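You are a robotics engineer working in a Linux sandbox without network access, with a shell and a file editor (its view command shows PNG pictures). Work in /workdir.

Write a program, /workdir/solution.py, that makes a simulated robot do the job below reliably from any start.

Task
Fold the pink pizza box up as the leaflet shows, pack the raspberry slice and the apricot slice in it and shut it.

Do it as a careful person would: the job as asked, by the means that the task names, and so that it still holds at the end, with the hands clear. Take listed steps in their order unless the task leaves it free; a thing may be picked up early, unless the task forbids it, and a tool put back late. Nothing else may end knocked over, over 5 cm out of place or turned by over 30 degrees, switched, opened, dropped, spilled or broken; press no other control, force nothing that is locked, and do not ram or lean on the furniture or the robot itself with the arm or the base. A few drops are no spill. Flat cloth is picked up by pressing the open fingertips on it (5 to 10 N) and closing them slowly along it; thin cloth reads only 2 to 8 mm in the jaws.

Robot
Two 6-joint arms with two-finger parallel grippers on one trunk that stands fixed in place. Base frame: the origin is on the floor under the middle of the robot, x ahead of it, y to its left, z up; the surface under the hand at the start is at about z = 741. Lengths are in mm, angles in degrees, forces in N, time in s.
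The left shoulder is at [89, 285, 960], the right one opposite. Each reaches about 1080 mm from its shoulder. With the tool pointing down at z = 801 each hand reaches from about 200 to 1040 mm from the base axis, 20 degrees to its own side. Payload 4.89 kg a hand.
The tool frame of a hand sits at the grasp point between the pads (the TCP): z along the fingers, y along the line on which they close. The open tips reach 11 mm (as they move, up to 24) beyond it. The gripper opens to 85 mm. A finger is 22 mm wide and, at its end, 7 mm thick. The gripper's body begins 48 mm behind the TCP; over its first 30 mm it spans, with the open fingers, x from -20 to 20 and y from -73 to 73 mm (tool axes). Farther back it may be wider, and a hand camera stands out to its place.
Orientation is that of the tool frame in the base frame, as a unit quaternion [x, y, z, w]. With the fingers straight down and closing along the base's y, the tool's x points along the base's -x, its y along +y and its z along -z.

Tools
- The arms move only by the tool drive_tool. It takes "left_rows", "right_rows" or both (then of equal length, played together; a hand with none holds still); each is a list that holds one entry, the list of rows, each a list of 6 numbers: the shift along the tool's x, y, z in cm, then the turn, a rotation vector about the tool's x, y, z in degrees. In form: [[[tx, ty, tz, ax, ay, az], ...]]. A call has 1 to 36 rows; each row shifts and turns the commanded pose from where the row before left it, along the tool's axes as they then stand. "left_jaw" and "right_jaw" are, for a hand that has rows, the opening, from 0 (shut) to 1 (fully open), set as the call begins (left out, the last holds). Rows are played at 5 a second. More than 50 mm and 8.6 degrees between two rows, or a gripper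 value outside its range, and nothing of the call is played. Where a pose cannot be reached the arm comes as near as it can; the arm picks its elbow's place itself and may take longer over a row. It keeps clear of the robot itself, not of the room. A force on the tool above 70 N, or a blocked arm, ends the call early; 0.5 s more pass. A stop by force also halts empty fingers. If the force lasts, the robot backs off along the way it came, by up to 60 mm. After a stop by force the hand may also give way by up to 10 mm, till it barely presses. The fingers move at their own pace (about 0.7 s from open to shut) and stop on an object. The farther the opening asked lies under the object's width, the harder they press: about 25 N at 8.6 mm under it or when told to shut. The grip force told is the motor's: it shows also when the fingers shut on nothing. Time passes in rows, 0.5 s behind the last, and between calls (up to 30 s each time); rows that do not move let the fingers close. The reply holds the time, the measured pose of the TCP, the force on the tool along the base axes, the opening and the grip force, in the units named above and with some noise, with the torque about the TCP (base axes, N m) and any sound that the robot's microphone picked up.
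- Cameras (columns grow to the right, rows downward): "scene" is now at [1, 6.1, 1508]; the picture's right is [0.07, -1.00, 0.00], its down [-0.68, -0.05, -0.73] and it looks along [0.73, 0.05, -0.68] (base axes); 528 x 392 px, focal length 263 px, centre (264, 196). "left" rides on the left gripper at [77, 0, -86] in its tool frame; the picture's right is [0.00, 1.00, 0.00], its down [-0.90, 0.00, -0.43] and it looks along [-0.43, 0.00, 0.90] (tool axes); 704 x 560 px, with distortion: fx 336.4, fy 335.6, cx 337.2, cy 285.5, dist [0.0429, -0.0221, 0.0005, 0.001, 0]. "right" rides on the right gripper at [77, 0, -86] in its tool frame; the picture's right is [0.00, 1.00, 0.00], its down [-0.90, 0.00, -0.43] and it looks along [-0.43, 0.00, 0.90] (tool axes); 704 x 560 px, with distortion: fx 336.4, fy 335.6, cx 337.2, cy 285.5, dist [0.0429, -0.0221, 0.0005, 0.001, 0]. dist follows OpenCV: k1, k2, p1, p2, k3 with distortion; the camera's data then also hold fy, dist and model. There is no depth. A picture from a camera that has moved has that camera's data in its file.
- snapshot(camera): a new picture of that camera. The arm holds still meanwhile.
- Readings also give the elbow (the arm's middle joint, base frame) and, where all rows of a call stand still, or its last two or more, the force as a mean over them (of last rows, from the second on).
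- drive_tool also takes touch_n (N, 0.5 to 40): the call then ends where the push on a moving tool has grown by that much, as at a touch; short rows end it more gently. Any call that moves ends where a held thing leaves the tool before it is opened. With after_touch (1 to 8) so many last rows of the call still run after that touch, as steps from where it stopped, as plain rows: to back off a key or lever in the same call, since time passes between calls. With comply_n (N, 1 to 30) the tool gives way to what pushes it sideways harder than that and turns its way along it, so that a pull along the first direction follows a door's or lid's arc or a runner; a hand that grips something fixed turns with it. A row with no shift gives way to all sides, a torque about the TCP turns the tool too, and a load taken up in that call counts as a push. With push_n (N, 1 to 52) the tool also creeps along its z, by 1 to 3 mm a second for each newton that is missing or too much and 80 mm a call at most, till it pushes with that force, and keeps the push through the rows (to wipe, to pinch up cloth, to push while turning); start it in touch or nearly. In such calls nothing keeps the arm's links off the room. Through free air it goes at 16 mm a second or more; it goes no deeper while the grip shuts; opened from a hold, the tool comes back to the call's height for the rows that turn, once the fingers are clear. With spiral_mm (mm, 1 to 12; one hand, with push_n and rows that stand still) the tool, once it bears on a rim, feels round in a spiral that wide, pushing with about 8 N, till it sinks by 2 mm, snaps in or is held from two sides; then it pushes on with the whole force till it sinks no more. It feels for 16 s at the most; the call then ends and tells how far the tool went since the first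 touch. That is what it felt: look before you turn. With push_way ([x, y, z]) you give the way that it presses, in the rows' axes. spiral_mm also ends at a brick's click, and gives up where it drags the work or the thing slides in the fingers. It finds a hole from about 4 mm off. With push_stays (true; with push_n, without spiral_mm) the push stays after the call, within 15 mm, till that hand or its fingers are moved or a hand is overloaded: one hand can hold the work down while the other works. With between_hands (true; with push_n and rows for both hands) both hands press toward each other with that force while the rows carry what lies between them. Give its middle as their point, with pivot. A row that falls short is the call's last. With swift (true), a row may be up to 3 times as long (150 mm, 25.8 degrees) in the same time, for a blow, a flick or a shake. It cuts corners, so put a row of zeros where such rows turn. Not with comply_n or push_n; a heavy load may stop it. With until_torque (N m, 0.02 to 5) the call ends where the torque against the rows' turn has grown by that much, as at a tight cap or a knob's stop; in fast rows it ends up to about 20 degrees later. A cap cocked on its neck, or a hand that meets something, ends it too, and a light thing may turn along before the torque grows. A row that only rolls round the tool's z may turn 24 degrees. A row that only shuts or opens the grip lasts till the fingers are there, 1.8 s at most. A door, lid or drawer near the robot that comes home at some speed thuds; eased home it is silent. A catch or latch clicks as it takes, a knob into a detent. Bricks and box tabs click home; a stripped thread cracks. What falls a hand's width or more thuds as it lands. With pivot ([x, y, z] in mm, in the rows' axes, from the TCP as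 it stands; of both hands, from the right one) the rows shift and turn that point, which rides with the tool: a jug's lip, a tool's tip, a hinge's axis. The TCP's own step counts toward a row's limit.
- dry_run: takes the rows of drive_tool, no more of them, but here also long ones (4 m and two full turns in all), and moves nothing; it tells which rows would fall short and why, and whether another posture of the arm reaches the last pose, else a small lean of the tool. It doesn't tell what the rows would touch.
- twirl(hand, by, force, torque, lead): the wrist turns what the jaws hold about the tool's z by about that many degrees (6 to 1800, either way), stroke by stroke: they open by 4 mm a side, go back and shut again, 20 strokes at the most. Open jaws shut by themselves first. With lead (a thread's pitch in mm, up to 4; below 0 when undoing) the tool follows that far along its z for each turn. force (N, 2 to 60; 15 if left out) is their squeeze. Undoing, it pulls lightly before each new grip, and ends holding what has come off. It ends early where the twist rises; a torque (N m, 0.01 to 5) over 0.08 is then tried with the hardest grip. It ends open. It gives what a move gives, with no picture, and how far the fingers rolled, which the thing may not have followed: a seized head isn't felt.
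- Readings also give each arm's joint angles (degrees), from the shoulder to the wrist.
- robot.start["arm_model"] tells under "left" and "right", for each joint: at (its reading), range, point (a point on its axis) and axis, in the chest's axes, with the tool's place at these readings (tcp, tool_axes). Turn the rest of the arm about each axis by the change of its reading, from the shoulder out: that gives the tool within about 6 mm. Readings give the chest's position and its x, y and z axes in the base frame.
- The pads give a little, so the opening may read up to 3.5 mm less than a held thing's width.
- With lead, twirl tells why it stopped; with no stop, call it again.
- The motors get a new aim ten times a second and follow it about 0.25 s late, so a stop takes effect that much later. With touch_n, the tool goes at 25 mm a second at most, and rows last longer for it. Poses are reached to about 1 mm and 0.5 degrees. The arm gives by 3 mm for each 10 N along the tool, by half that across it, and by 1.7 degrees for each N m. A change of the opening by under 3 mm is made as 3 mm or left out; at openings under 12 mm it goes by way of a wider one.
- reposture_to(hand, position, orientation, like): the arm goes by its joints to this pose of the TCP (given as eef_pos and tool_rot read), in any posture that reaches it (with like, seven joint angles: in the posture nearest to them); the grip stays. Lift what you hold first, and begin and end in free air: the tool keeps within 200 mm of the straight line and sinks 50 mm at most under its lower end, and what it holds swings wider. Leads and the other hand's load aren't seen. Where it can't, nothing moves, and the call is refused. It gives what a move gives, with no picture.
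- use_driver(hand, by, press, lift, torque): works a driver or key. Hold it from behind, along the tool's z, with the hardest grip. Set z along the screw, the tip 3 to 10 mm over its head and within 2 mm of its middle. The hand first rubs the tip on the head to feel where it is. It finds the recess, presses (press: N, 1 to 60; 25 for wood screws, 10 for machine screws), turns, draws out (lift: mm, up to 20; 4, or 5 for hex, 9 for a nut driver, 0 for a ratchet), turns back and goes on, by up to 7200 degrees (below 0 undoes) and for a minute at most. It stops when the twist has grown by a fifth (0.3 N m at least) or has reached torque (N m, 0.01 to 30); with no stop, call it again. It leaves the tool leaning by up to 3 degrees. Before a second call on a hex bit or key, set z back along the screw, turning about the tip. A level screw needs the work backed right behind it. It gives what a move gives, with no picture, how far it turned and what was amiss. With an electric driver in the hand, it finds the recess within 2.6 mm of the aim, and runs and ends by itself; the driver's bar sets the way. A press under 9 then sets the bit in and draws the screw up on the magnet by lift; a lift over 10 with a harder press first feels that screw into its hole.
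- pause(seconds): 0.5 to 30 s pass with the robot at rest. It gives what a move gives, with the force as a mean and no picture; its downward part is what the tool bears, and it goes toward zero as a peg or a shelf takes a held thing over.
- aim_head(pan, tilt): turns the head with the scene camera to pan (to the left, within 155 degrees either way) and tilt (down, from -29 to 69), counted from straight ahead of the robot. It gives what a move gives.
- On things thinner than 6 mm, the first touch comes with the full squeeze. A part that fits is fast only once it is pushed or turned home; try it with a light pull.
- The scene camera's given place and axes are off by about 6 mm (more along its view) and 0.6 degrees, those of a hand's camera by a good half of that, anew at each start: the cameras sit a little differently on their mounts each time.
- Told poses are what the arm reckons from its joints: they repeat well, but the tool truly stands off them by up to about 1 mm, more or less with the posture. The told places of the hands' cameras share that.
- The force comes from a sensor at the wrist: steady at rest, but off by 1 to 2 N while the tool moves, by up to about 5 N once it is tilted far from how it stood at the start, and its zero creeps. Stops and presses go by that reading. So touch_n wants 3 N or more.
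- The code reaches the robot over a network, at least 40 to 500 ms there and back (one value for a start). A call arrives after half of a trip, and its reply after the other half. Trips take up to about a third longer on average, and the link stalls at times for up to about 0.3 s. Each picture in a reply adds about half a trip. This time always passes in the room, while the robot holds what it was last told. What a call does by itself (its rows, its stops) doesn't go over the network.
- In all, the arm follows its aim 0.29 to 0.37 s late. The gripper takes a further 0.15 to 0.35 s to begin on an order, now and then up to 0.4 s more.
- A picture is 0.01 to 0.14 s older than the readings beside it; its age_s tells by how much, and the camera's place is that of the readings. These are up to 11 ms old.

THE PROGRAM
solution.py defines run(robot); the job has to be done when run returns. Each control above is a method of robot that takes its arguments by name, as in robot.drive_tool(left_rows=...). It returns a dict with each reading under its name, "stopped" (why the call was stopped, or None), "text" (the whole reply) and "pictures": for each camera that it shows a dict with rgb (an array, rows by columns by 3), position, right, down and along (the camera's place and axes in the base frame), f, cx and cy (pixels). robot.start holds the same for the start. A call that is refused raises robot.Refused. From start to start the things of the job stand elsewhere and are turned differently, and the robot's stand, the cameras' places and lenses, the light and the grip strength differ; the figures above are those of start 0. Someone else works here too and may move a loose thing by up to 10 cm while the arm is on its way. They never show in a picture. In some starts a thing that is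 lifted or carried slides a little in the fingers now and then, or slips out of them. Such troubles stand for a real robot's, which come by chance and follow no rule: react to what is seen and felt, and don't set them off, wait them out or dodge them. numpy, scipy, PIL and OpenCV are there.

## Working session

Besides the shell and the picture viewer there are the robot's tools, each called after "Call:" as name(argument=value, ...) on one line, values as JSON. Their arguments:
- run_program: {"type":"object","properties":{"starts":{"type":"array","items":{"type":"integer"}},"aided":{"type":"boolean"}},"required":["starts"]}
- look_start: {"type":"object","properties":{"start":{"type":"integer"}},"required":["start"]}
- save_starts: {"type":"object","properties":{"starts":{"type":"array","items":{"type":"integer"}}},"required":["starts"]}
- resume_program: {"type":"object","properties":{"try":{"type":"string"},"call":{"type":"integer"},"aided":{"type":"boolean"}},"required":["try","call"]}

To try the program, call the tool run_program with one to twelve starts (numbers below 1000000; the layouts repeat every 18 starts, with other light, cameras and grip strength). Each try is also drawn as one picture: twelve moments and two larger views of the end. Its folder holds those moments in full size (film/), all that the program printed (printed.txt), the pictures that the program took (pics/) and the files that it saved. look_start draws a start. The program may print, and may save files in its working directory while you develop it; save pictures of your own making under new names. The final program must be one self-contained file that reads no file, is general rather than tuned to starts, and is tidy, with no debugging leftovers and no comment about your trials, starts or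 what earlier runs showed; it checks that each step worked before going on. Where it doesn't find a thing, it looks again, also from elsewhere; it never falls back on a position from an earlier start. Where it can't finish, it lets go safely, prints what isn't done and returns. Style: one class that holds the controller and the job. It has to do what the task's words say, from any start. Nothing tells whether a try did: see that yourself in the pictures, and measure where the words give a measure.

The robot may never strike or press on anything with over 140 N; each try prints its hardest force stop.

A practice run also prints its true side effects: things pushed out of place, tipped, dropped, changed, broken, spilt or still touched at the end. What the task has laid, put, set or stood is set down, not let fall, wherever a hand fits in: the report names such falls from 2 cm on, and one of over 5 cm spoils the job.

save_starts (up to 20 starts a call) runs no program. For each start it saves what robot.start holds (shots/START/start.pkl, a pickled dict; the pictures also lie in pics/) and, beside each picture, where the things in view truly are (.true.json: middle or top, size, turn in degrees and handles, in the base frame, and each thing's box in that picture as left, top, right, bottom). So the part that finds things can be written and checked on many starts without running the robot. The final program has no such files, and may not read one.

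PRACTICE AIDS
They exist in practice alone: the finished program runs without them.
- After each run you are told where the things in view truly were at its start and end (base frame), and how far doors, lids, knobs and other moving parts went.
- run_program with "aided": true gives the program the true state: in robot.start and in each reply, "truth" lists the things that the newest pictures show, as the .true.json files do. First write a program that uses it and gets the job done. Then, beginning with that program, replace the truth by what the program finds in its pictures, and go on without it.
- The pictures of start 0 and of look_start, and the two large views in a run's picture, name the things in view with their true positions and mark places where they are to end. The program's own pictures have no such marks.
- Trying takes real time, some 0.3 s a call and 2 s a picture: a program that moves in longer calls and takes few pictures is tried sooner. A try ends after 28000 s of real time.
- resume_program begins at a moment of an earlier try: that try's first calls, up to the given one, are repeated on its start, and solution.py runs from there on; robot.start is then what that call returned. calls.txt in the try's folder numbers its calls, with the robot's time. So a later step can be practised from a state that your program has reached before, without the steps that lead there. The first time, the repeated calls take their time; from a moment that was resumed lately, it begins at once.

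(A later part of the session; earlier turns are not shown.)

View /workdir/my/a.png

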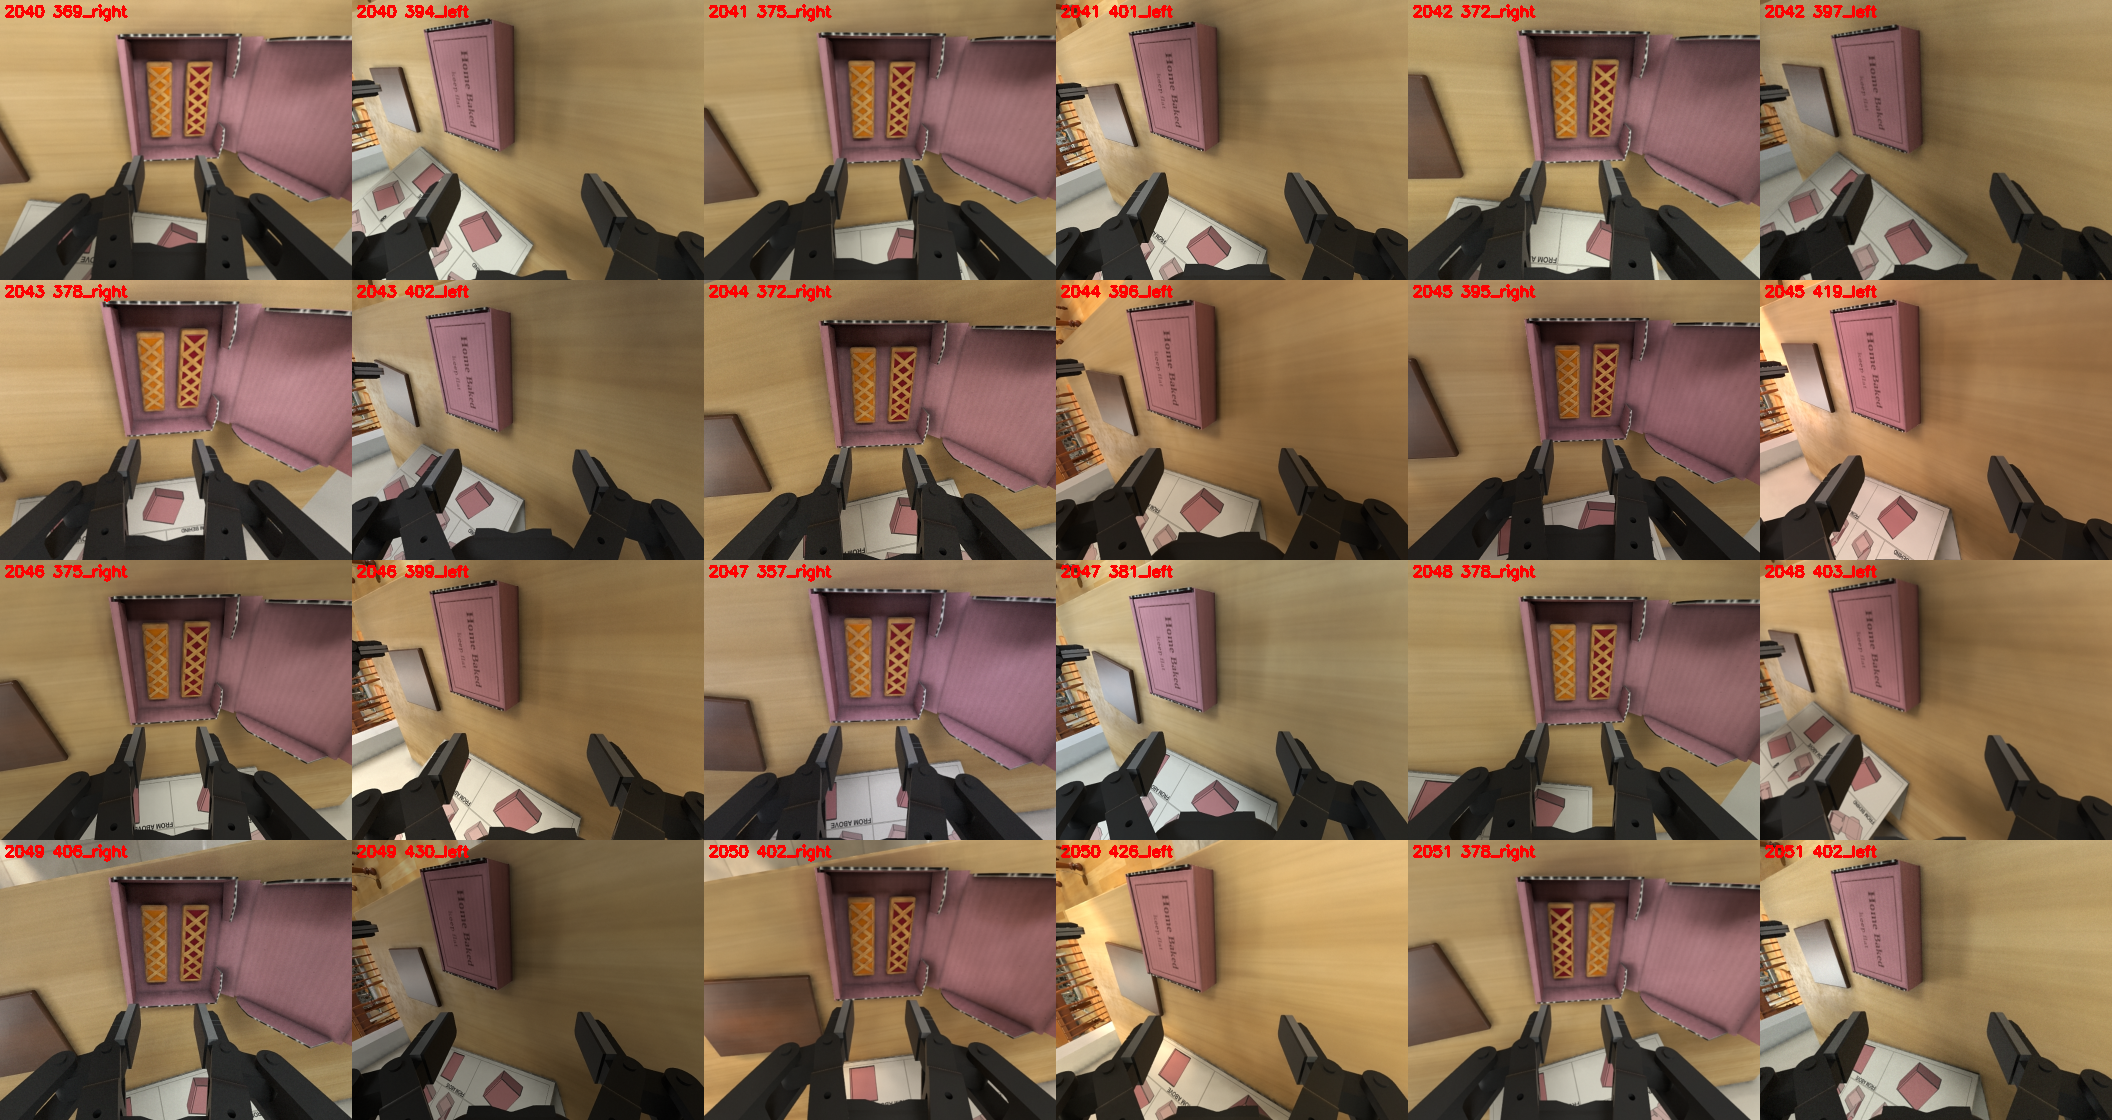

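View /workdir/runs/061_start2049/film.png

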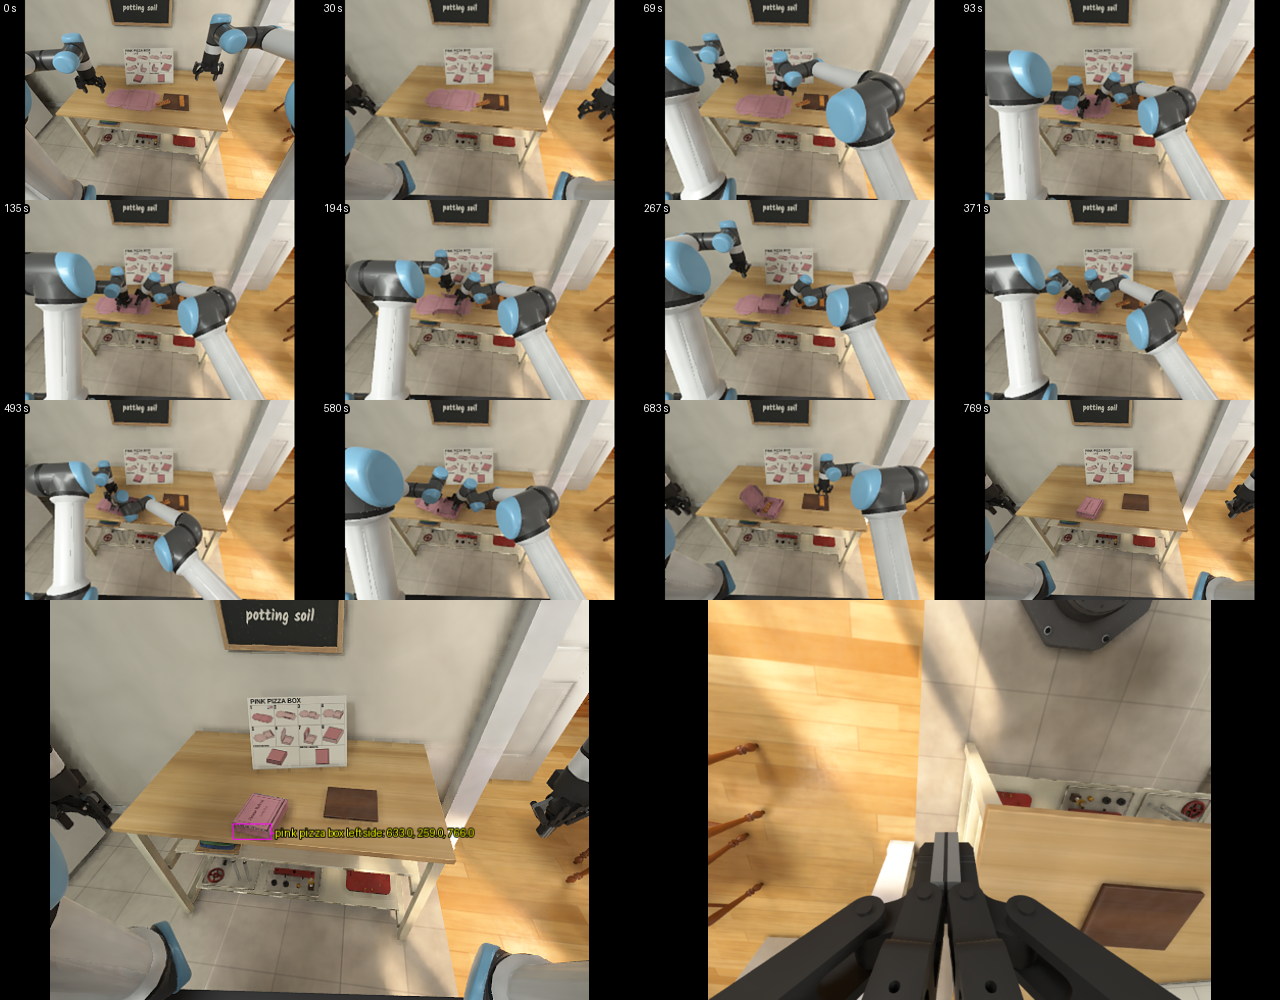

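```bash
cd /workdir; cat > my/seq.py <<'E'
import sys,glob,os,itertools
for d in sorted(glob.glob(f'/workdir/runs/{sys.argv[1]}_*')):
    s=[os.path.basename(p).split('_')[1][0] for p in sorted(glob.glob(d+'/pics/*.png')) if not os.path.basename(p).startswith('000')]
    print(os.path.basename(d)[9:],' '.join(f'{k}{len(list(g))}' for k,g in itertools.groupby(s)))
E
python3 my/seq.py 061; python3 my/seq.py 057; python3 -c "print([(n,n%18) for n in [2052,2053,2054,2055,2056,2057,54000,54001,54002,54003,54004,54009]])"
```

```text
2040 s1 l9 r3 l9 r4 l3 r3 l11 r17 l3
2041 s1 l9 r3 l10 r4 l3 r3 l11 r17 l3
2042 s1 l9 r3 l9 r4 l3 r3 l11 r17 l3
2043 s1 l9 r3 l10 r4 l3 r3 l11 r17 l3
2044 s1 l9 r3 l8 r4 l3 r3 l10 r17 l3
2045 s1 l9 r3 l10 r4 l3 r3 l11 r17 l3
2046 s1 l9 r3 l9 r4 l3 r3 l11 r17 l3
2047 s1 l8 r3 l9 r4 l3 r3 l10 r17 l3
2048 s1 l9 r3 l10 r4 l3 r3 l11 r17 l3
2049 s1 l9 r3 l10 r4 l3 r3 s1 l14 r3 l5 r9 l3
2050 s1 l8 r3 l12 r3 l3 r3 s1 l14 r3 l5 r9 l3
2051 s1 l8 r3 l10 r4 l3 r3 l11 r17 l3
2028 s1 l9 r3 l9 r4 l3 r3 l11 r22 l3
2029 s1 l9 r3 l10 r4 l3 r3 l11 r15 l3
2030 s1 l10 r3 l10 r4 l3 r3 l11 r15 l3
2031 s1 l9 r3 l10 r4 l3 r3 s1 l14 r2 l5 r8 l3
2032 s1 l9 r3 l13 r3 l3 r3 s1 l15 r2 l5 r8 l3
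2033 s1 l8 r3 l10 r4 l3 r3 l11 r19 l3
2034 s1 l9 r3 l10 r4 l3 r3 l11 r25 l1 r7 l1 r4 l3
2035 s1 l9 r3 l10 r4 l3 r3 l11 r15 l3
2036 s1 l9 r3 l10 r4 l3 r3 l11 r15 l3
2037 s1 l9 r3 l13 r3 l3 r3 l11 r18 l3
2038 s1 l9 r3 l10 r4 l3 r3 l11 r15 l3
2039 s1 l9 r3 l10 r4 l3 r3 l11 r19 l3
[(2052, 0), (2053, 1), (2054, 2), (2055, 3), (2056, 4), (2057, 5), (54000, 0), (54001, 1), (54002, 2), (54003, 3), (54004, 4), (54009, 9)]
```

Call:
run_program(starts=[2052,2053,2054,2055,2056,2057,54000,54001,54002,54003,54004,54009])

```text
start 2052: the program ran to its end; ended at 752 s after 362 calls; force stops 0; side effects: none; picture: runs/062_start2052/film.png
truly, at the start (base frame, mm): pink pizza box middle [827.0, 199.0, 734.0], turned 23.0 degrees; raspberry slice middle [767.0, -8.0, 753.0], turned -32.0 degrees; pink pizza box inside top [826.0, 200.0, 735.0], turned 23.0 degrees; apricot slice middle [845.0, -131.0, 753.0], turned 10.0 degrees; pink pizza box left lid wing middle [674.0, 324.0, 734.0], turned to 0.0 degrees (shut 90.0, open 0.0); pink pizza box left back ear middle [700.0, 240.0, 734.0], turned to 0.0 degrees (shut 90.0, open 0.0); pink pizza box lid flap middle [728.0, 430.0, 734.0], turned to 0.0 degrees (shut 90.0, open 0.0); pink pizza box lid middle [759.0, 357.0, 734.0], turned to 0.0 degrees (shut 90.0, open 0.0); pink pizza box left side middle [734.0, 159.0, 734.0], turned to 0.0 degrees (shut 90.0, open 0.0); pink pizza box back wall middle [792.0, 280.0, 734.0], turned to -0.0 degrees (shut 90.0, open 0.0); pink pizza box right lid wing middle [843.0, 395.0, 734.0], turned to 0.0 degrees (shut 90.0, open 0.0); pink pizza box left front ear middle [769.0, 76.0, 734.0], turned to -0.0 degrees (shut 90.0, open 0.0); pink pizza box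 right back ear middle [885.0, 319.0, 734.0], turned to 0.0 degrees (shut 90.0, open 0.0); pastry board middle [840.0, -87.0, 738.0], turned -83.0 degrees
truly, at the end (base frame, mm): pink pizza box middle [729.0, 224.0, 734.0], turned 4.0 degrees; pink pizza box left back ear middle [665.0, 286.0, 753.0], turned to 89.2 degrees (shut 90.0, open 0.0)
truly, parts that move: pink pizza box left lid wing turns from 90 (shut) to 0 (open) degrees: 0 at the start, 0 to 165 on the way, 89.6 at the end; pink pizza box left back ear turns from 90 (shut) to 0 (open) degrees: 0 at the start, -78.9 to 150.7 on the way, 89.2 at the end; pink pizza box lid flap turns from 90 (shut) to 0 (open) degrees: 0 at the start, 0 to 99.3 on the way, 86 at the end; pink pizza box lid turns from 90 (shut) to 0 (open) degrees: 0 at the start, -1.5 to 93.1 on the way, 93.1 at the end; pink pizza box left side turns from 90 (shut) to 0 (open) degrees: 0 at the start, 0 to 161 on the way, 88.9 at the end; pink pizza box back wall turns from 90 (shut) to 0 (open) degrees: -0 at the start, -0.3 to 90.7 on the way, 86.7 at the end; pink pizza box right lid wing turns from 90 (shut) to 0 (open) degrees: 0 at the start, 0 to 164.1 on the way, 90.6 at the end; pink pizza box left front ear turns from 90 (shut) to 0 (open) degrees: -0 at the start, -78.9 to 168.7 on the way, 89.5 at the end

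start 2053: the program ran to its end; ended at 772 s after 364 calls; force stops 0; side effects: none; picture: runs/062_start2053/film.png
truly, at the start (base frame, mm): pink pizza box middle [782.0, 186.0, 736.0], turned 5.0 degrees; raspberry slice middle [850.0, -71.0, 755.0], turned 172.0 degrees; pink pizza box inside top [782.0, 187.0, 737.0], turned 5.0 degrees; apricot slice middle [812.0, -152.0, 755.0], turned 9.0 degrees; pink pizza box left lid wing middle [676.0, 352.0, 736.0], turned to 0.0 degrees (shut 90.0, open 0.0); pink pizza box left back ear middle [674.0, 265.0, 736.0], turned to 0.0 degrees (shut 90.0, open 0.0); pink pizza box lid middle [767.0, 357.0, 736.0], turned to 0.0 degrees (shut 90.0, open 0.0); pink pizza box back wall middle [774.0, 274.0, 736.0], turned to -0.0 degrees (shut 90.0, open 0.0); pink pizza box lid flap middle [761.0, 436.0, 736.0], turned to 0.0 degrees (shut 90.0, open 0.0); pink pizza box left side middle [681.0, 177.0, 736.0], turned to 0.0 degrees (shut 90.0, open 0.0); pink pizza box right lid wing middle [858.0, 368.0, 736.0], turned to 0.0 degrees (shut 90.0, open 0.0); pink pizza box right back ear middle [875.0, 282.0, 736.0], turned to 0.0 degrees (shut 90.0, open 0.0); pink pizza box right side middle [883.0, 194.0, 736.0], turned to 0.0 degrees (shut 90.0, open 0.0); pink pizza box left front ear middle [689.0, 87.0, 736.0], turned to -0.0 degrees (shut 90.0, open 0.0); pink pizza box front wall middle [790.0, 97.0, 736.0], turned to -0.0 degrees (shut 90.0, open 0.0); pastry board middle [807.0, -107.0, 740.0], turned -84.0 degrees
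truly, at the end (base frame, mm): pink pizza box middle [742.0, 193.0, 736.0], turned 4.0 degrees
truly, parts that move: pink pizza box left lid wing turns from 90 (shut) to 0 (open) degrees: 0 at the start, 0 to 163.8 on the way, 89.6 at the end; pink pizza box left back ear turns from 90 (shut) to 0 (open) degrees: 0 at the start, -78.9 to 148.7 on the way, 89.2 at the end; pink pizza box lid turns from 90 (shut) to 0 (open) degrees: 0 at the start, -1.5 to 93 on the way, 93 at the end; pink pizza box back wall turns from 90 (shut) to 0 (open) degrees: -0 at the start, -0.3 to 90.7 on the way, 86.7 at the end; pink pizza box lid flap turns from 90 (shut) to 0 (open) degrees: 0 at the start, 0 to 103 on the way, 86.1 at the end; pink pizza box left side turns from 90 (shut) to 0 (open) degrees: 0 at the start, 0 to 161 on the way, 88.9 at the end; pink pizza box right lid wing turns from 90 (shut) to 0 (open) degrees: 0 at the start, 0 to 162.6 on the way, 89.9 at the end; pink pizza box right back ear turns from 90 (shut) to 0 (open) degrees: 0 at the start, -77.3 to 152 on the way, 89.2 at the end

start 2054: the program ran to its end; ended at 741 s after 359 calls; force stops 0; side effects: none; picture: runs/062_start2054/film.png
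truly, at the start (base frame, mm): pink pizza box middle [826.0, 133.0, 751.0], turned -17.0 degrees; raspberry slice middle [915.0, -62.0, 770.0], turned 135.0 degrees; pink pizza box inside top [826.0, 135.0, 753.0], turned -17.0 degrees; apricot slice middle [859.0, -180.0, 770.0], turned 12.0 degrees; pink pizza box left side middle [729.0, 162.0, 751.0], turned to 0.0 degrees (shut 90.0, open 0.0); pink pizza box left front ear middle [703.0, 76.0, 751.0], turned to -0.0 degrees (shut 90.0, open 0.0); pastry board middle [852.0, -136.0, 756.0], turned -81.0 degrees; pink pizza box left back ear middle [754.0, 246.0, 751.0], turned to 0.0 degrees (shut 90.0, open 0.0); pink pizza box inner wall middle [787.0, 4.0, 751.0], turned to 0.0 degrees (shut 90.0, open 0.0); pink pizza box left lid wing middle [788.0, 327.0, 751.0], turned to 0.0 degrees (shut 90.0, open 0.0); pink pizza box front wall middle [800.0, 48.0, 751.0], turned to -0.0 degrees (shut 90.0, open 0.0); pink pizza box wall top middle [794.0, 26.0, 751.0], turned to 0.0 degrees (shut 90.0, open 0.0); pink pizza box back wall middle [851.0, 218.0, 751.0], turned to -0.0 degrees (shut 90.0, open 0.0)
truly, at the end (base frame, mm): pink pizza box middle [766.0, 172.0, 751.0], turned -12.0 degrees
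truly, parts that move: pink pizza box left side turns from 90 (shut) to 0 (open) degrees: 0 at the start, 0 to 160.3 on the way, 88.9 at the end; pink pizza box left front ear turns from 90 (shut) to 0 (open) degrees: -0 at the start, -77.5 to 168.1 on the way, 89.5 at the end; pink pizza box left back ear turns from 90 (shut) to 0 (open) degrees: 0 at the start, -77.5 to 150.3 on the way, 89.2 at the end; pink pizza box inner wall turns from 90 (shut) to 0 (open) degrees: 0 at the start, 0 to 109.3 on the way, 92.6 at the end; pink pizza box left lid wing turns from 90 (shut) to 0 (open) degrees: 0 at the start, 0 to 160.9 on the way, 88.4 at the end; pink pizza box front wall turns from 90 (shut) to 0 (open) degrees: -0 at the start, -0.1 to 90.7 on the way, 89.2 at the end; pink pizza box wall top turns from 90 (shut) to 0 (open) degrees: 0 at the start, 0 to 98.7 on the way, 86.3 at the end; pink pizza box back wall turns from 90 (shut) to 0 (open) degrees: -0 at the start, -0.3 to 90.7 on the way, 86.7 at the end

start 2055: the program ran to its end; ended at 786 s after 374 calls; force stops 0; side effects: none; picture: runs/062_start2055/film.png
truly, at the start (base frame, mm): pink pizza box middle [831.0, 308.0, 744.0], turned 37.0 degrees; raspberry slice middle [839.0, 23.0, 763.0], turned 34.0 degrees; pink pizza box inside top [830.0, 310.0, 746.0], turned 37.0 degrees; apricot slice middle [978.0, -3.0, 763.0], turned 48.0 degrees; pink pizza box left lid wing middle [652.0, 392.0, 744.0], turned to 0.0 degrees (shut 90.0, open 0.0); pink pizza box left back ear middle [698.0, 317.0, 744.0], turned to 0.0 degrees (shut 90.0, open 0.0); pink pizza box lid middle [726.0, 445.0, 744.0], turned to 0.0 degrees (shut 90.0, open 0.0); pink pizza box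 lid flap middle [678.0, 508.0, 744.0], turned to 0.0 degrees (shut 90.0, open 0.0); pink pizza box back wall middle [777.0, 379.0, 744.0], turned to -0.0 degrees (shut 90.0, open 0.0); pink pizza box left side middle [751.0, 247.0, 744.0], turned to 0.0 degrees (shut 90.0, open 0.0); pink pizza box right lid wing middle [798.0, 503.0, 744.0], turned to 0.0 degrees (shut 90.0, open 0.0); pink pizza box right back ear middle [858.0, 439.0, 744.0], turned to 0.0 degrees (shut 90.0, open 0.0); pink pizza box left front ear middle [806.0, 176.0, 744.0], turned to -0.0 degrees (shut 90.0, open 0.0); pink pizza box front wall middle [885.0, 238.0, 744.0], turned to -0.0 degrees (shut 90.0, open 0.0)
truly, at the end (base frame, mm): pink pizza box middle [726.0, 256.0, 744.0], turned 30.0 degrees; pink pizza box left back ear middle [642.0, 283.0, 764.0], turned to 89.3 degrees (shut 90.0, open 0.0); pink pizza box back wall middle [691.0, 317.0, 764.0], turned to 86.6 degrees (shut 90.0, open 0.0)
truly, parts that move: pink pizza box left lid wing turns from 90 (shut) to 0 (open) degrees: 0 at the start, 0 to 161.2 on the way, 88.7 at the end; pink pizza box left back ear turns from 90 (shut) to 0 (open) degrees: 0 at the start, -78.4 to 150 on the way, 89.3 at the end; pink pizza box lid turns from 90 (shut) to 0 (open) degrees: 0 at the start, -1.6 to 92.8 on the way, 92.8 at the end; pink pizza box lid flap turns from 90 (shut) to 0 (open) degrees: 0 at the start, 0 to 101.6 on the way, 86.3 at the end; pink pizza box back wall turns from 90 (shut) to 0 (open) degrees: -0 at the start, -0.3 to 90.7 on the way, 86.6 at the end; pink pizza box left side turns from 90 (shut) to 0 (open) degrees: 0 at the start, 0 to 160.5 on the way, 88.9 at the end; pink pizza box right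 lid wing turns from 90 (shut) to 0 (open) degrees: 0 at the start, 0 to 162.1 on the way, 89.2 at the end; pink pizza box right back ear turns from 90 (shut) to 0 (open) degrees: 0 at the start, -77.7 to 151.2 on the way, 89.3 at the end

start 2056: the program ran to its end; ended at 864 s after 368 calls; force stops 0; side effects: none; picture: runs/062_start2056/film.png
truly, at the start (base frame, mm): pink pizza box middle [806.0, 16.0, 738.0], turned -1.0 degrees; raspberry slice middle [703.0, -180.0, 755.0], turned -18.0 degrees; pink pizza box inside top [806.0, 17.0, 740.0], turned -1.0 degrees; apricot slice middle [757.0, -311.0, 757.0], turned -17.0 degrees; pink pizza box left back ear middle [708.0, 106.0, 738.0], turned to 0.0 degrees (shut 90.0, open 0.0); pink pizza box left lid wing middle [719.0, 193.0, 738.0], turned to 0.0 degrees (shut 90.0, open 0.0); pink pizza box left side middle [705.0, 18.0, 738.0], turned to 0.0 degrees (shut 90.0, open 0.0); pastry board middle [773.0, -269.0, 743.0], turned -110.0 degrees; pink pizza box lid middle [811.0, 188.0, 738.0], turned to 0.0 degrees (shut 90.0, open 0.0); pink pizza box back wall middle [809.0, 104.0, 738.0], turned to -0.0 degrees (shut 90.0, open 0.0); pink pizza box left front ear middle [703.0, -72.0, 738.0], turned to -0.0 degrees (shut 90.0, open 0.0); pink pizza box lid flap middle [813.0, 267.0, 738.0], turned to 0.0 degrees (shut 90.0, open 0.0); pink pizza box front wall middle [804.0, -73.0, 738.0], turned to -0.0 degrees (shut 90.0, open 0.0); pink pizza box inner wall middle [803.0, -118.0, 738.0], turned to 0.0 degrees (shut 90.0, open 0.0); pink pizza box right lid wing middle [902.0, 188.0, 738.0], turned to 0.0 degrees (shut 90.0, open 0.0); pink pizza box wall top middle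 [804.0, -96.0, 738.0], turned to 0.0 degrees (shut 90.0, open 0.0)
truly, at the end (base frame, mm): pink pizza box middle [762.0, 118.0, 738.0], turned -7.0 degrees
truly, parts that move: pink pizza box left back ear turns from 90 (shut) to 0 (open) degrees: 0 at the start, -78.9 to 149.7 on the way, 89.2 at the end; pink pizza box left lid wing turns from 90 (shut) to 0 (open) degrees: 0 at the start, 0 to 161.7 on the way, 89 at the end; pink pizza box left side turns from 90 (shut) to 0 (open) degrees: 0 at the start, 0 to 160.7 on the way, 89 at the end; pink pizza box lid turns from 90 (shut) to 0 (open) degrees: 0 at the start, -1.5 to 93.1 on the way, 93.1 at the end; pink pizza box back wall turns from 90 (shut) to 0 (open) degrees: -0 at the start, -0.4 to 90.7 on the way, 86.7 at the end; pink pizza box left front ear turns from 90 (shut) to 0 (open) degrees: -0 at the start, -78.9 to 167.2 on the way, 89.5 at the end; pink pizza box lid flap turns from 90 (shut) to 0 (open) degrees: 0 at the start, 0 to 102.5 on the way, 86 at the end; pink pizza box front wall turns from 90 (shut) to 0 (open) degrees: -0 at the start, -0.1 to 90.7 on the way, 89.2 at the end

start 2057: the program ran to its end; ended at 803 s after 350 calls; force stops 0; side effects: none; picture: runs/062_start2057/film.png
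truly, at the start (base frame, mm): pink pizza box middle [801.0, 145.0, 744.0], turned 7.0 degrees; raspberry slice middle [844.0, -41.0, 763.0], turned -77.0 degrees; pink pizza box inside top [801.0, 147.0, 746.0], turned 7.0 degrees; apricot slice middle [843.0, -182.0, 763.0], turned 10.0 degrees; pink pizza box left lid wing middle [688.0, 307.0, 744.0], turned to 0.0 degrees (shut 90.0, open 0.0); pink pizza box left back ear middle [690.0, 220.0, 744.0], turned to 0.0 degrees (shut 90.0, open 0.0); pink pizza box lid middle [779.0, 316.0, 744.0], turned to 0.0 degrees (shut 90.0, open 0.0); pink pizza box lid flap middle [769.0, 395.0, 744.0], turned to 0.0 degrees (shut 90.0, open 0.0); pink pizza box left side middle [701.0, 133.0, 744.0], turned to 0.0 degrees (shut 90.0, open 0.0); pink pizza box back wall middle [790.0, 233.0, 744.0], turned to -0.0 degrees (shut 90.0, open 0.0); pink pizza box right lid wing middle [870.0, 330.0, 744.0], turned to 0.0 degrees (shut 90.0, open 0.0); pastry board middle [837.0, -138.0, 749.0], turned -83.0 degrees; pink pizza box left front ear middle [712.0, 43.0, 744.0], turned to -0.0 degrees (shut 90.0, open 0.0)
truly, at the end (base frame, mm): pink pizza box middle [742.0, 193.0, 744.0], turned 6.0 degrees
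truly, parts that move: pink pizza box left lid wing turns from 90 (shut) to 0 (open) degrees: 0 at the start, 0 to 162.2 on the way, 89.1 at the end; pink pizza box left back ear turns from 90 (shut) to 0 (open) degrees: 0 at the start, -78.9 to 149.7 on the way, 89.3 at the end; pink pizza box lid turns from 90 (shut) to 0 (open) degrees: 0 at the start, -1.5 to 92.9 on the way, 92.9 at the end; pink pizza box lid flap turns from 90 (shut) to 0 (open) degrees: 0 at the start, 0 to 105 on the way, 86 at the end; pink pizza box left side turns from 90 (shut) to 0 (open) degrees: 0 at the start, 0 to 160.9 on the way, 88.9 at the end; pink pizza box back wall turns from 90 (shut) to 0 (open) degrees: -0 at the start, -0.3 to 90.7 on the way, 86.7 at the end; pink pizza box right lid wing turns from 90 (shut) to 0 (open) degrees: 0 at the start, 0 to 163.1 on the way, 90.5 at the end; pink pizza box left front ear turns from 90 (shut) to 0 (open) degrees: -0 at the start, -78.9 to 167.8 on the way, 89.5 at the end

start 54000: the program ran to its end; ended at 807 s after 353 calls; force stops 0; side effects: none; picture: runs/062_start54000/film.png
truly, at the start (base frame, mm): pink pizza box middle [827.0, 199.0, 737.0], turned 23.0 degrees; raspberry slice middle [767.0, -8.0, 756.0], turned -32.0 degrees; pink pizza box inside top [826.0, 200.0, 738.0], turned 23.0 degrees; apricot slice middle [845.0, -131.0, 756.0], turned 10.0 degrees; pink pizza box left lid wing middle [674.0, 324.0, 737.0], turned to 0.0 degrees (shut 90.0, open 0.0); pink pizza box left back ear middle [700.0, 240.0, 737.0], turned to 0.0 degrees (shut 90.0, open 0.0); pink pizza box left side middle [734.0, 159.0, 737.0], turned to 0.0 degrees (shut 90.0, open 0.0); pink pizza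 box lid middle [759.0, 357.0, 737.0], turned to 0.0 degrees (shut 90.0, open 0.0); pink pizza box back wall middle [792.0, 280.0, 737.0], turned to -0.0 degrees (shut 90.0, open 0.0); pink pizza box lid flap middle [728.0, 430.0, 737.0], turned to 0.0 degrees (shut 90.0, open 0.0); pink pizza box left front ear middle [769.0, 76.0, 737.0], turned to -0.0 degrees (shut 90.0, open 0.0); pink pizza box right lid wing middle [843.0, 395.0, 737.0], turned to 0.0 degrees (shut 90.0, open 0.0); pink pizza box right back ear middle [885.0, 319.0, 737.0], turned to 0.0 degrees (shut 90.0, open 0.0); pastry board middle [840.0, -87.0, 741.0], turned -83.0 degrees; pink pizza box front wall middle [862.0, 117.0, 737.0], turned to -0.0 degrees (shut 90.0, open 0.0); pink pizza box wall top middle [871.0, 96.0, 737.0], turned to 0.0 degrees (shut 90.0, open 0.0)
truly, at the end (base frame, mm): pink pizza box middle [720.0, 224.0, 737.0], turned 7.0 degrees; pink pizza box left back ear middle [652.0, 282.0, 757.0], turned to 89.2 degrees (shut 90.0, open 0.0)
truly, parts that move: pink pizza box left lid wing turns from 90 (shut) to 0 (open) degrees: 0 at the start, 0 to 163.3 on the way, 89.3 at the end; pink pizza box left back ear turns from 90 (shut) to 0 (open) degrees: 0 at the start, -78.9 to 149.9 on the way, 89.2 at the end; pink pizza box left side turns from 90 (shut) to 0 (open) degrees: 0 at the start, 0 to 161 on the way, 88.9 at the end; pink pizza box lid turns from 90 (shut) to 0 (open) degrees: 0 at the start, -1.5 to 93.1 on the way, 93 at the end; pink pizza box back wall turns from 90 (shut) to 0 (open) degrees: -0 at the start, -0.4 to 90.7 on the way, 86.7 at the end; pink pizza box lid flap turns from 90 (shut) to 0 (open) degrees: 0 at the start, 0 to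 98.6 on the way, 86.1 at the end; pink pizza box left front ear turns from 90 (shut) to 0 (open) degrees: -0 at the start, -78.9 to 169.3 on the way, 89.5 at the end; pink pizza box right lid wing turns from 90 (shut) to 0 (open) degrees: 0 at the start, 0 to 163.2 on the way, 90.6 at the end

start 54001: the program ran to its end; ended at 820 s after 417 calls; force stops 0; side effects: none; picture: runs/062_start54001/film.png
truly, at the start (base frame, mm): pink pizza box middle [782.0, 185.0, 750.0], turned 5.0 degrees; raspberry slice middle [850.0, -71.0, 769.0], turned 172.0 degrees; pink pizza box inside top [782.0, 187.0, 752.0], turned 5.0 degrees; apricot slice middle [812.0, -152.0, 769.0], turned 9.0 degrees; pink pizza box left lid wing middle [676.0, 352.0, 750.0], turned to 0.0 degrees (shut 90.0, open 0.0); pink pizza box lid middle [767.0, 357.0, 750.0], turned to 0.0 degrees (shut 90.0, open 0.0); pink pizza box lid flap middle [761.0, 436.0, 750.0], turned to 0.0 degrees (shut 90.0, open 0.0); pink pizza box left back ear middle [674.0, 264.0, 750.0], turned to 0.0 degrees (shut 90.0, open 0.0); pink pizza box back wall middle [774.0, 274.0, 750.0], turned to -0.0 degrees (shut 90.0, open 0.0); pink pizza box right lid wing middle [858.0, 367.0, 750.0], turned to 0.0 degrees (shut 90.0, open 0.0); pink pizza box left side middle [681.0, 177.0, 750.0], turned to 0.0 degrees (shut 90.0, open 0.0); pink pizza box right back ear middle [875.0, 282.0, 750.0], turned to 0.0 degrees (shut 90.0, open 0.0); pastry board middle [807.0, -107.0, 755.0], turned -84.0 degrees; pink pizza box right side middle [883.0, 194.0, 750.0], turned to 0.0 degrees (shut 90.0, open 0.0); pink pizza box left front ear middle [689.0, 87.0, 750.0], turned to -0.0 degrees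 (shut 90.0, open 0.0); pink pizza box front wall middle [790.0, 97.0, 750.0], turned to -0.0 degrees (shut 90.0, open 0.0)
truly, at the end (base frame, mm): pink pizza box middle [740.0, 198.0, 750.0], turned 4.0 degrees
truly, parts that move: pink pizza box left lid wing turns from 90 (shut) to 0 (open) degrees: 0 at the start, 0 to 164.3 on the way, 89.4 at the end; pink pizza box lid turns from 90 (shut) to 0 (open) degrees: 0 at the start, -1.3 to 93.1 on the way, 93.1 at the end; pink pizza box lid flap turns from 90 (shut) to 0 (open) degrees: 0 at the start, 0 to 104.5 on the way, 86 at the end; pink pizza box left back ear turns from 90 (shut) to 0 (open) degrees: 0 at the start, -78.9 to 149.2 on the way, 89.2 at the end; pink pizza box back wall turns from 90 (shut) to 0 (open) degrees: -0 at the start, -0.6 to 90.7 on the way, 86.7 at the end; pink pizza box right lid wing turns from 90 (shut) to 0 (open) degrees: 0 at the start, 0 to 161.7 on the way, 89.2 at the end; pink pizza box left side turns from 90 (shut) to 0 (open) degrees: 0 at the start, 0 to 160.9 on the way, 88.9 at the end; pink pizza box right back ear turns from 90 (shut) to 0 (open) degrees: 0 at the start, -76.7 to 150.6 on the way, 89.2 at the end

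start 54002: the program ran to its end; ended at 894 s after 380 calls; force stops 0; side effects: none; picture: runs/062_start54002/film.png
truly, at the start (base frame, mm): pink pizza box middle [826.0, 133.0, 737.0], turned -17.0 degrees; raspberry slice middle [915.0, -62.0, 756.0], turned 135.0 degrees; pink pizza box inside top [826.0, 135.0, 738.0], turned -17.0 degrees; apricot slice middle [859.0, -180.0, 756.0], turned 12.0 degrees; pink pizza box left side middle [729.0, 162.0, 737.0], turned to 0.0 degrees (shut 90.0, open 0.0); pink pizza box left back ear middle [754.0, 246.0, 737.0], turned to 0.0 degrees (shut 90.0, open 0.0); pink pizza box left front ear middle [703.0, 76.0, 737.0], turned to -0.0 degrees (shut 90.0, open 0.0); pink pizza box left lid wing middle [788.0, 327.0, 737.0], turned to 0.0 degrees (shut 90.0, open 0.0); pink pizza box back wall middle [851.0, 218.0, 737.0], turned to -0.0 degrees (shut 90.0, open 0.0); pink pizza box front wall middle [800.0, 48.0, 737.0], turned to -0.0 degrees (shut 90.0, open 0.0); pink pizza box wall top middle [794.0, 26.0, 737.0], turned to 0.0 degrees (shut 90.0, open 0.0); pink pizza box lid middle [875.0, 298.0, 737.0], turned to 0.0 degrees (shut 90.0, open 0.0); pink pizza box inner wall middle [787.0, 4.0, 737.0], turned to 0.0 degrees (shut 90.0, open 0.0); pastry board middle [852.0, -136.0, 741.0], turned -81.0 degrees; pink pizza box lid flap middle [897.0, 374.0, 737.0], turned to 0.0 degrees (shut 90.0, open 0.0); pink pizza box right side middle [923.0, 104.0, 737.0], turned to 0.0 degrees (shut 90.0, open 0.0)
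truly, at the end (base frame, mm): pink pizza box middle [772.0, 176.0, 737.0], turned -14.0 degrees
truly, parts that move: pink pizza box left side turns from 90 (shut) to 0 (open) degrees: 0 at the start, 0 to 160.2 on the way, 88.9 at the end; pink pizza box left back ear turns from 90 (shut) to 0 (open) degrees: 0 at the start, -77 to 151.5 on the way, 89.3 at the end; pink pizza box left front ear turns from 90 (shut) to 0 (open) degrees: -0 at the start, -77.1 to 169.1 on the way, 89.5 at the end; pink pizza box left lid wing turns from 90 (shut) to 0 (open) degrees: 0 at the start, 0 to 160 on the way, 88.8 at the end; pink pizza box back wall turns from 90 (shut) to 0 (open) degrees: -0 at the start, -0.3 to 90.7 on the way, 86.7 at the end; pink pizza box front wall turns from 90 (shut) to 0 (open) degrees: -0 at the start, -0.1 to 90.7 on the way, 89.2 at the end; pink pizza box wall top turns from 90 (shut) to 0 (open) degrees: 0 at the start, 0 to 98.7 on the way, 84.4 at the end; pink pizza box lid turns from 90 (shut) to 0 (open) degrees: 0 at the start, -1.5 to 92.8 on the way, 92.8 at the end

start 54003: the program ran to its end; ended at 906 s after 431 calls; force stops 0; side effects: none; picture: runs/062_start54003/film.png
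truly, at the start (base frame, mm): pink pizza box middle [831.0, 308.0, 746.0], turned 37.0 degrees; raspberry slice middle [839.0, 23.0, 765.0], turned 34.0 degrees; pink pizza box inside top [830.0, 310.0, 747.0], turned 37.0 degrees; apricot slice middle [978.0, -3.0, 765.0], turned 48.0 degrees; pink pizza box left lid wing middle [652.0, 392.0, 746.0], turned to 0.0 degrees (shut 90.0, open 0.0); pink pizza box lid flap middle [678.0, 508.0, 746.0], turned to 0.0 degrees (shut 90.0, open 0.0); pink pizza box left back ear middle [698.0, 317.0, 746.0], turned to 0.0 degrees (shut 90.0, open 0.0); pink pizza box lid middle [726.0, 445.0, 746.0], turned to 0.0 degrees (shut 90.0, open 0.0); pink pizza box back wall middle [777.0, 379.0, 746.0], turned to -0.0 degrees (shut 90.0, open 0.0); pink pizza box left side middle [751.0, 247.0, 746.0], turned to 0.0 degrees (shut 90.0, open 0.0); pink pizza box right lid wing middle [798.0, 503.0, 746.0], turned to 0.0 degrees (shut 90.0, open 0.0); pink pizza box right back ear middle [858.0, 439.0, 746.0], turned to 0.0 degrees (shut 90.0, open 0.0)
truly, at the end (base frame, mm): pink pizza box middle [724.0, 255.0, 746.0], turned 33.0 degrees; raspberry slice middle [839.0, 23.0, 765.0], turned 34.0 degrees; pink pizza box inside top [723.0, 256.0, 747.0], turned 33.0 degrees; apricot slice middle [978.0, -3.0, 765.0], turned 48.0 degrees; pink pizza box lid flap middle [631.0, 398.0, 891.0], turned to 43.3 degrees (shut 90.0, open 0.0); pink pizza box left lid wing middle [591.0, 318.0, 835.0], turned to 89.3 degrees (shut 90.0, open 0.0); pink pizza box lid middle [650.0, 368.0, 825.0], turned to 10.7 degrees (shut 90.0, open 0.0); pink pizza box right lid wing middle [720.0, 401.0, 835.0], turned to 90.8 degrees (shut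 90.0, open 0.0); pink pizza box back wall middle [679.0, 325.0, 759.0], turned to 43.3 degrees (shut 90.0, open 0.0); pink pizza box left back ear middle [637.0, 279.0, 766.0], turned to 83.9 degrees (shut 90.0, open 0.0)
truly, parts that move: pink pizza box left lid wing turns from 90 (shut) to 0 (open) degrees: 0 at the start, 0 to 162.7 on the way, 89.3 at the end; pink pizza box lid flap turns from 90 (shut) to 0 (open) degrees: 0 at the start, 0 to 87.8 on the way, 43.3 at the end; pink pizza box left back ear turns from 90 (shut) to 0 (open) degrees: 0 at the start, -78.9 to 147.2 on the way, 83.9 at the end; pink pizza box lid turns from 90 (shut) to 0 (open) degrees: 0 at the start, -1.6 to 29 on the way, 10.7 at the end; pink pizza box back wall turns from 90 (shut) to 0 (open) degrees: -0 at the start, -0.4 to 90.7 on the way, 43.3 at the end; pink pizza box left side turns from 90 (shut) to 0 (open) degrees: 0 at the start, 0 to 160.8 on the way, 88.2 at the end; pink pizza box right lid wing turns from 90 (shut) to 0 (open) degrees: 0 at the start, 0 to 162.2 on the way, 90.8 at the end; pink pizza box right back ear turns from 90 (shut) to 0 (open) degrees: 0 at the start, -76.8 to 148.9 on the way, 83.9 at the end
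Stopped: the slices could not be packed. Not done: packing the slices, shutting the lid.

start 54004: the program ran to its end; ended at 774 s after 356 calls; force stops 0; side effects: none; picture: runs/062_start54004/film.png
truly, at the start (base frame, mm): pink pizza box middle [806.0, 16.0, 735.0], turned -1.0 degrees; raspberry slice middle [703.0, -180.0, 752.0], turned -18.0 degrees; pink pizza box inside top [806.0, 17.0, 737.0], turned -1.0 degrees; apricot slice middle [757.0, -311.0, 754.0], turned -17.0 degrees; pink pizza box left back ear middle [708.0, 106.0, 735.0], turned to 0.0 degrees (shut 90.0, open 0.0); pink pizza box left side middle [705.0, 18.0, 735.0], turned to 0.0 degrees (shut 90.0, open 0.0); pink pizza box left lid wing middle [719.0, 193.0, 735.0], turned to 0.0 degrees (shut 90.0, open 0.0); pink pizza box left front ear middle [703.0, -72.0, 735.0], turned to -0.0 degrees (shut 90.0, open 0.0); pink pizza box back wall middle [809.0, 104.0, 735.0], turned to -0.0 degrees (shut 90.0, open 0.0); pink pizza box lid middle [811.0, 188.0, 735.0], turned to 0.0 degrees (shut 90.0, open 0.0); pink pizza box front wall middle [804.0, -73.0, 735.0], turned to -0.0 degrees (shut 90.0, open 0.0); pastry board middle [773.0, -269.0, 740.0], turned -110.0 degrees; pink pizza box lid flap middle [813.0, 267.0, 735.0], turned to 0.0 degrees (shut 90.0, open 0.0); pink pizza box wall top middle [804.0, -96.0, 735.0], turned to 0.0 degrees (shut 90.0, open 0.0); pink pizza box inner wall middle [803.0, -118.0, 735.0], turned to 0.0 degrees (shut 90.0, open 0.0); pink pizza box right back ear middle [909.0, 101.0, 735.0], turned to 0.0 degrees (shut 90.0, open 0.0)
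truly, at the end (base frame, mm): pink pizza box middle [767.0, 137.0, 735.0], turned -7.0 degrees
truly, parts that move: pink pizza box left back ear turns from 90 (shut) to 0 (open) degrees: 0 at the start, -78.4 to 148 on the way, 89.2 at the end; pink pizza box left side turns from 90 (shut) to 0 (open) degrees: 0 at the start, 0 to 160.6 on the way, 88.9 at the end; pink pizza box left lid wing turns from 90 (shut) to 0 (open) degrees: 0 at the start, 0 to 160.3 on the way, 88.5 at the end; pink pizza box left front ear turns from 90 (shut) to 0 (open) degrees: -0 at the start, -78.5 to 167.1 on the way, 89.5 at the end; pink pizza box back wall turns from 90 (shut) to 0 (open) degrees: -0 at the start, -0.4 to 90.7 on the way, 86.7 at the end; pink pizza box lid turns from 90 (shut) to 0 (open) degrees: 0 at the start, -1.5 to 92.9 on the way, 92.9 at the end; pink pizza box front wall turns from 90 (shut) to 0 (open) degrees: -0 at the start, -0.1 to 90.7 on the way, 89.2 at the end; pink pizza box lid flap turns from 90 (shut) to 0 (open) degrees: 0 at the start, 0 to 104 on the way, 86.2 at the end

start 54009: the program ran to its end; ended at 802 s after 351 calls; force stops 0; side effects: none; picture: runs/062_start54009/film.png
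truly, at the start (base frame, mm): pink pizza box middle [898.0, 26.0, 741.0], turned 22.0 degrees; raspberry slice middle [897.0, -191.0, 760.0], turned 75.0 degrees; pink pizza box inside top [898.0, 28.0, 742.0], turned 22.0 degrees; apricot slice middle [932.0, -313.0, 760.0], turned -5.0 degrees; pink pizza box left lid wing middle [748.0, 154.0, 741.0], turned to 0.0 degrees (shut 90.0, open 0.0); pink pizza box left back ear middle [772.0, 70.0, 741.0], turned to 0.0 degrees (shut 90.0, open 0.0); pastry board middle [938.0, -269.0, 745.0], turned -98.0 degrees; pink pizza box lid flap middle [804.0, 259.0, 741.0], turned to 0.0 degrees (shut 90.0, open 0.0); pink pizza box lid middle [834.0, 186.0, 741.0], turned to 0.0 degrees (shut 90.0, open 0.0); pink pizza box left side middle [805.0, -12.0, 741.0], turned to 0.0 degrees (shut 90.0, open 0.0); pink pizza box left front ear middle [839.0, -95.0, 741.0], turned to -0.0 degrees (shut 90.0, open 0.0); pink pizza box back wall middle [865.0, 108.0, 741.0], turned to -0.0 degrees (shut 90.0, open 0.0)
truly, at the end (base frame, mm): pink pizza box middle [838.0, 145.0, 741.0], turned 3.0 degrees
truly, parts that move: pink pizza box left lid wing turns from 90 (shut) to 0 (open) degrees: 0 at the start, 0 to 162.9 on the way, 89.5 at the end; pink pizza box left back ear turns from 90 (shut) to 0 (open) degrees: 0 at the start, -78.9 to 149.8 on the way, 89.3 at the end; pink pizza box lid flap turns from 90 (shut) to 0 (open) degrees: 0 at the start, 0 to 105.1 on the way, 86.3 at the end; pink pizza box lid turns from 90 (shut) to 0 (open) degrees: 0 at the start, -1.5 to 92.9 on the way, 92.9 at the end; pink pizza box left side turns from 90 (shut) to 0 (open) degrees: 0 at the start, 0 to 160.8 on the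 way, 88.9 at the end; pink pizza box left front ear turns from 90 (shut) to 0 (open) degrees: -0 at the start, -78.9 to 169.2 on the way, 89.5 at the end; pink pizza box back wall turns from 90 (shut) to 0 (open) degrees: -0 at the start, -0.4 to 90.7 on the way, 86.7 at the end; pink pizza box right back ear turns from 90 (shut) to 0 (open) degrees: 0 at the start, -77.7 to 147.1 on the way, 89.3 at the end
```

```bash
cd /workdir; python3 my/seq.py 062; python3 - <<'E'
import glob,cv2,numpy as np,os
ps=sorted(glob.glob('/workdir/runs/062_start54003/pics/*_right.png'))[-60:][:6]
t=[]
for p in ps:
    im=cv2.imread(p); cv2.putText(im,os.path.basename(p),(4,20),0,.7,(0,0,255),2); t.append(im)
cv2.imwrite('/workdir/my/a.png',cv2.resize(np.vstack([np.hstack(t[:3]),np.hstack(t[3:])]),None,fx=.8,fy=.8,interpolation=cv2.INTER_AREA))
E
cat my/ld.py
```

```text
2052 s1 l9 r3 l10 r4 l3 r3 l11 r17 l3
2053 s1 l8 r3 l10 r4 l3 r3 l11 r22 l3
2054 s1 l9 r3 l10 r4 l3 r3 l11 r17 l3
2055 s1 l9 r3 l13 r3 l3 r3 l11 r20 l3
2056 s1 l9 r3 l9 r4 l3 r3 l11 r7 l1 r7 l1 r1 l3
2057 s1 l9 r3 l9 r4 l3 r3 l11 r17 l3
54000 s1 l9 r3 l9 r4 l3 r3 l11 r17 l3
54001 s1 l9 r3 l10 r4 l6 r3 l11 r28 l3
54002 s1 l9 r3 l10 r4 l3 r3 l11 r8 l5 r9 l3
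54003 s1 l9 r3 l12 r3 l3 r3 l11 r50
54004 s1 l9 r3 l10 r4 l3 r3 l11 r17 l3
54009 s1 l9 r3 l9 r4 l3 r3 l11 r17 l3
import sys,json,glob,os
sys.path.insert(0,'/workdir')
from solution import *
from PIL import Image
def load(f):
    c={k:(np.array(v) if isinstance(v,list) else v) for k,v in json.load(open(f[:-4]+'.json')).items()}; c['rgb']=np.array(Image.open(f).convert('RGB')); return c
def masks(v):
    im=np.ascontiguousarray(v['rgb'][...,::-1]).astype(float)*.5; im[v['pink']]+=(127,0,127); im[v['wood']]+=(0,127,0); return cv2.resize(im.clip(0,255).astype(np.uint8),(500,390))
```

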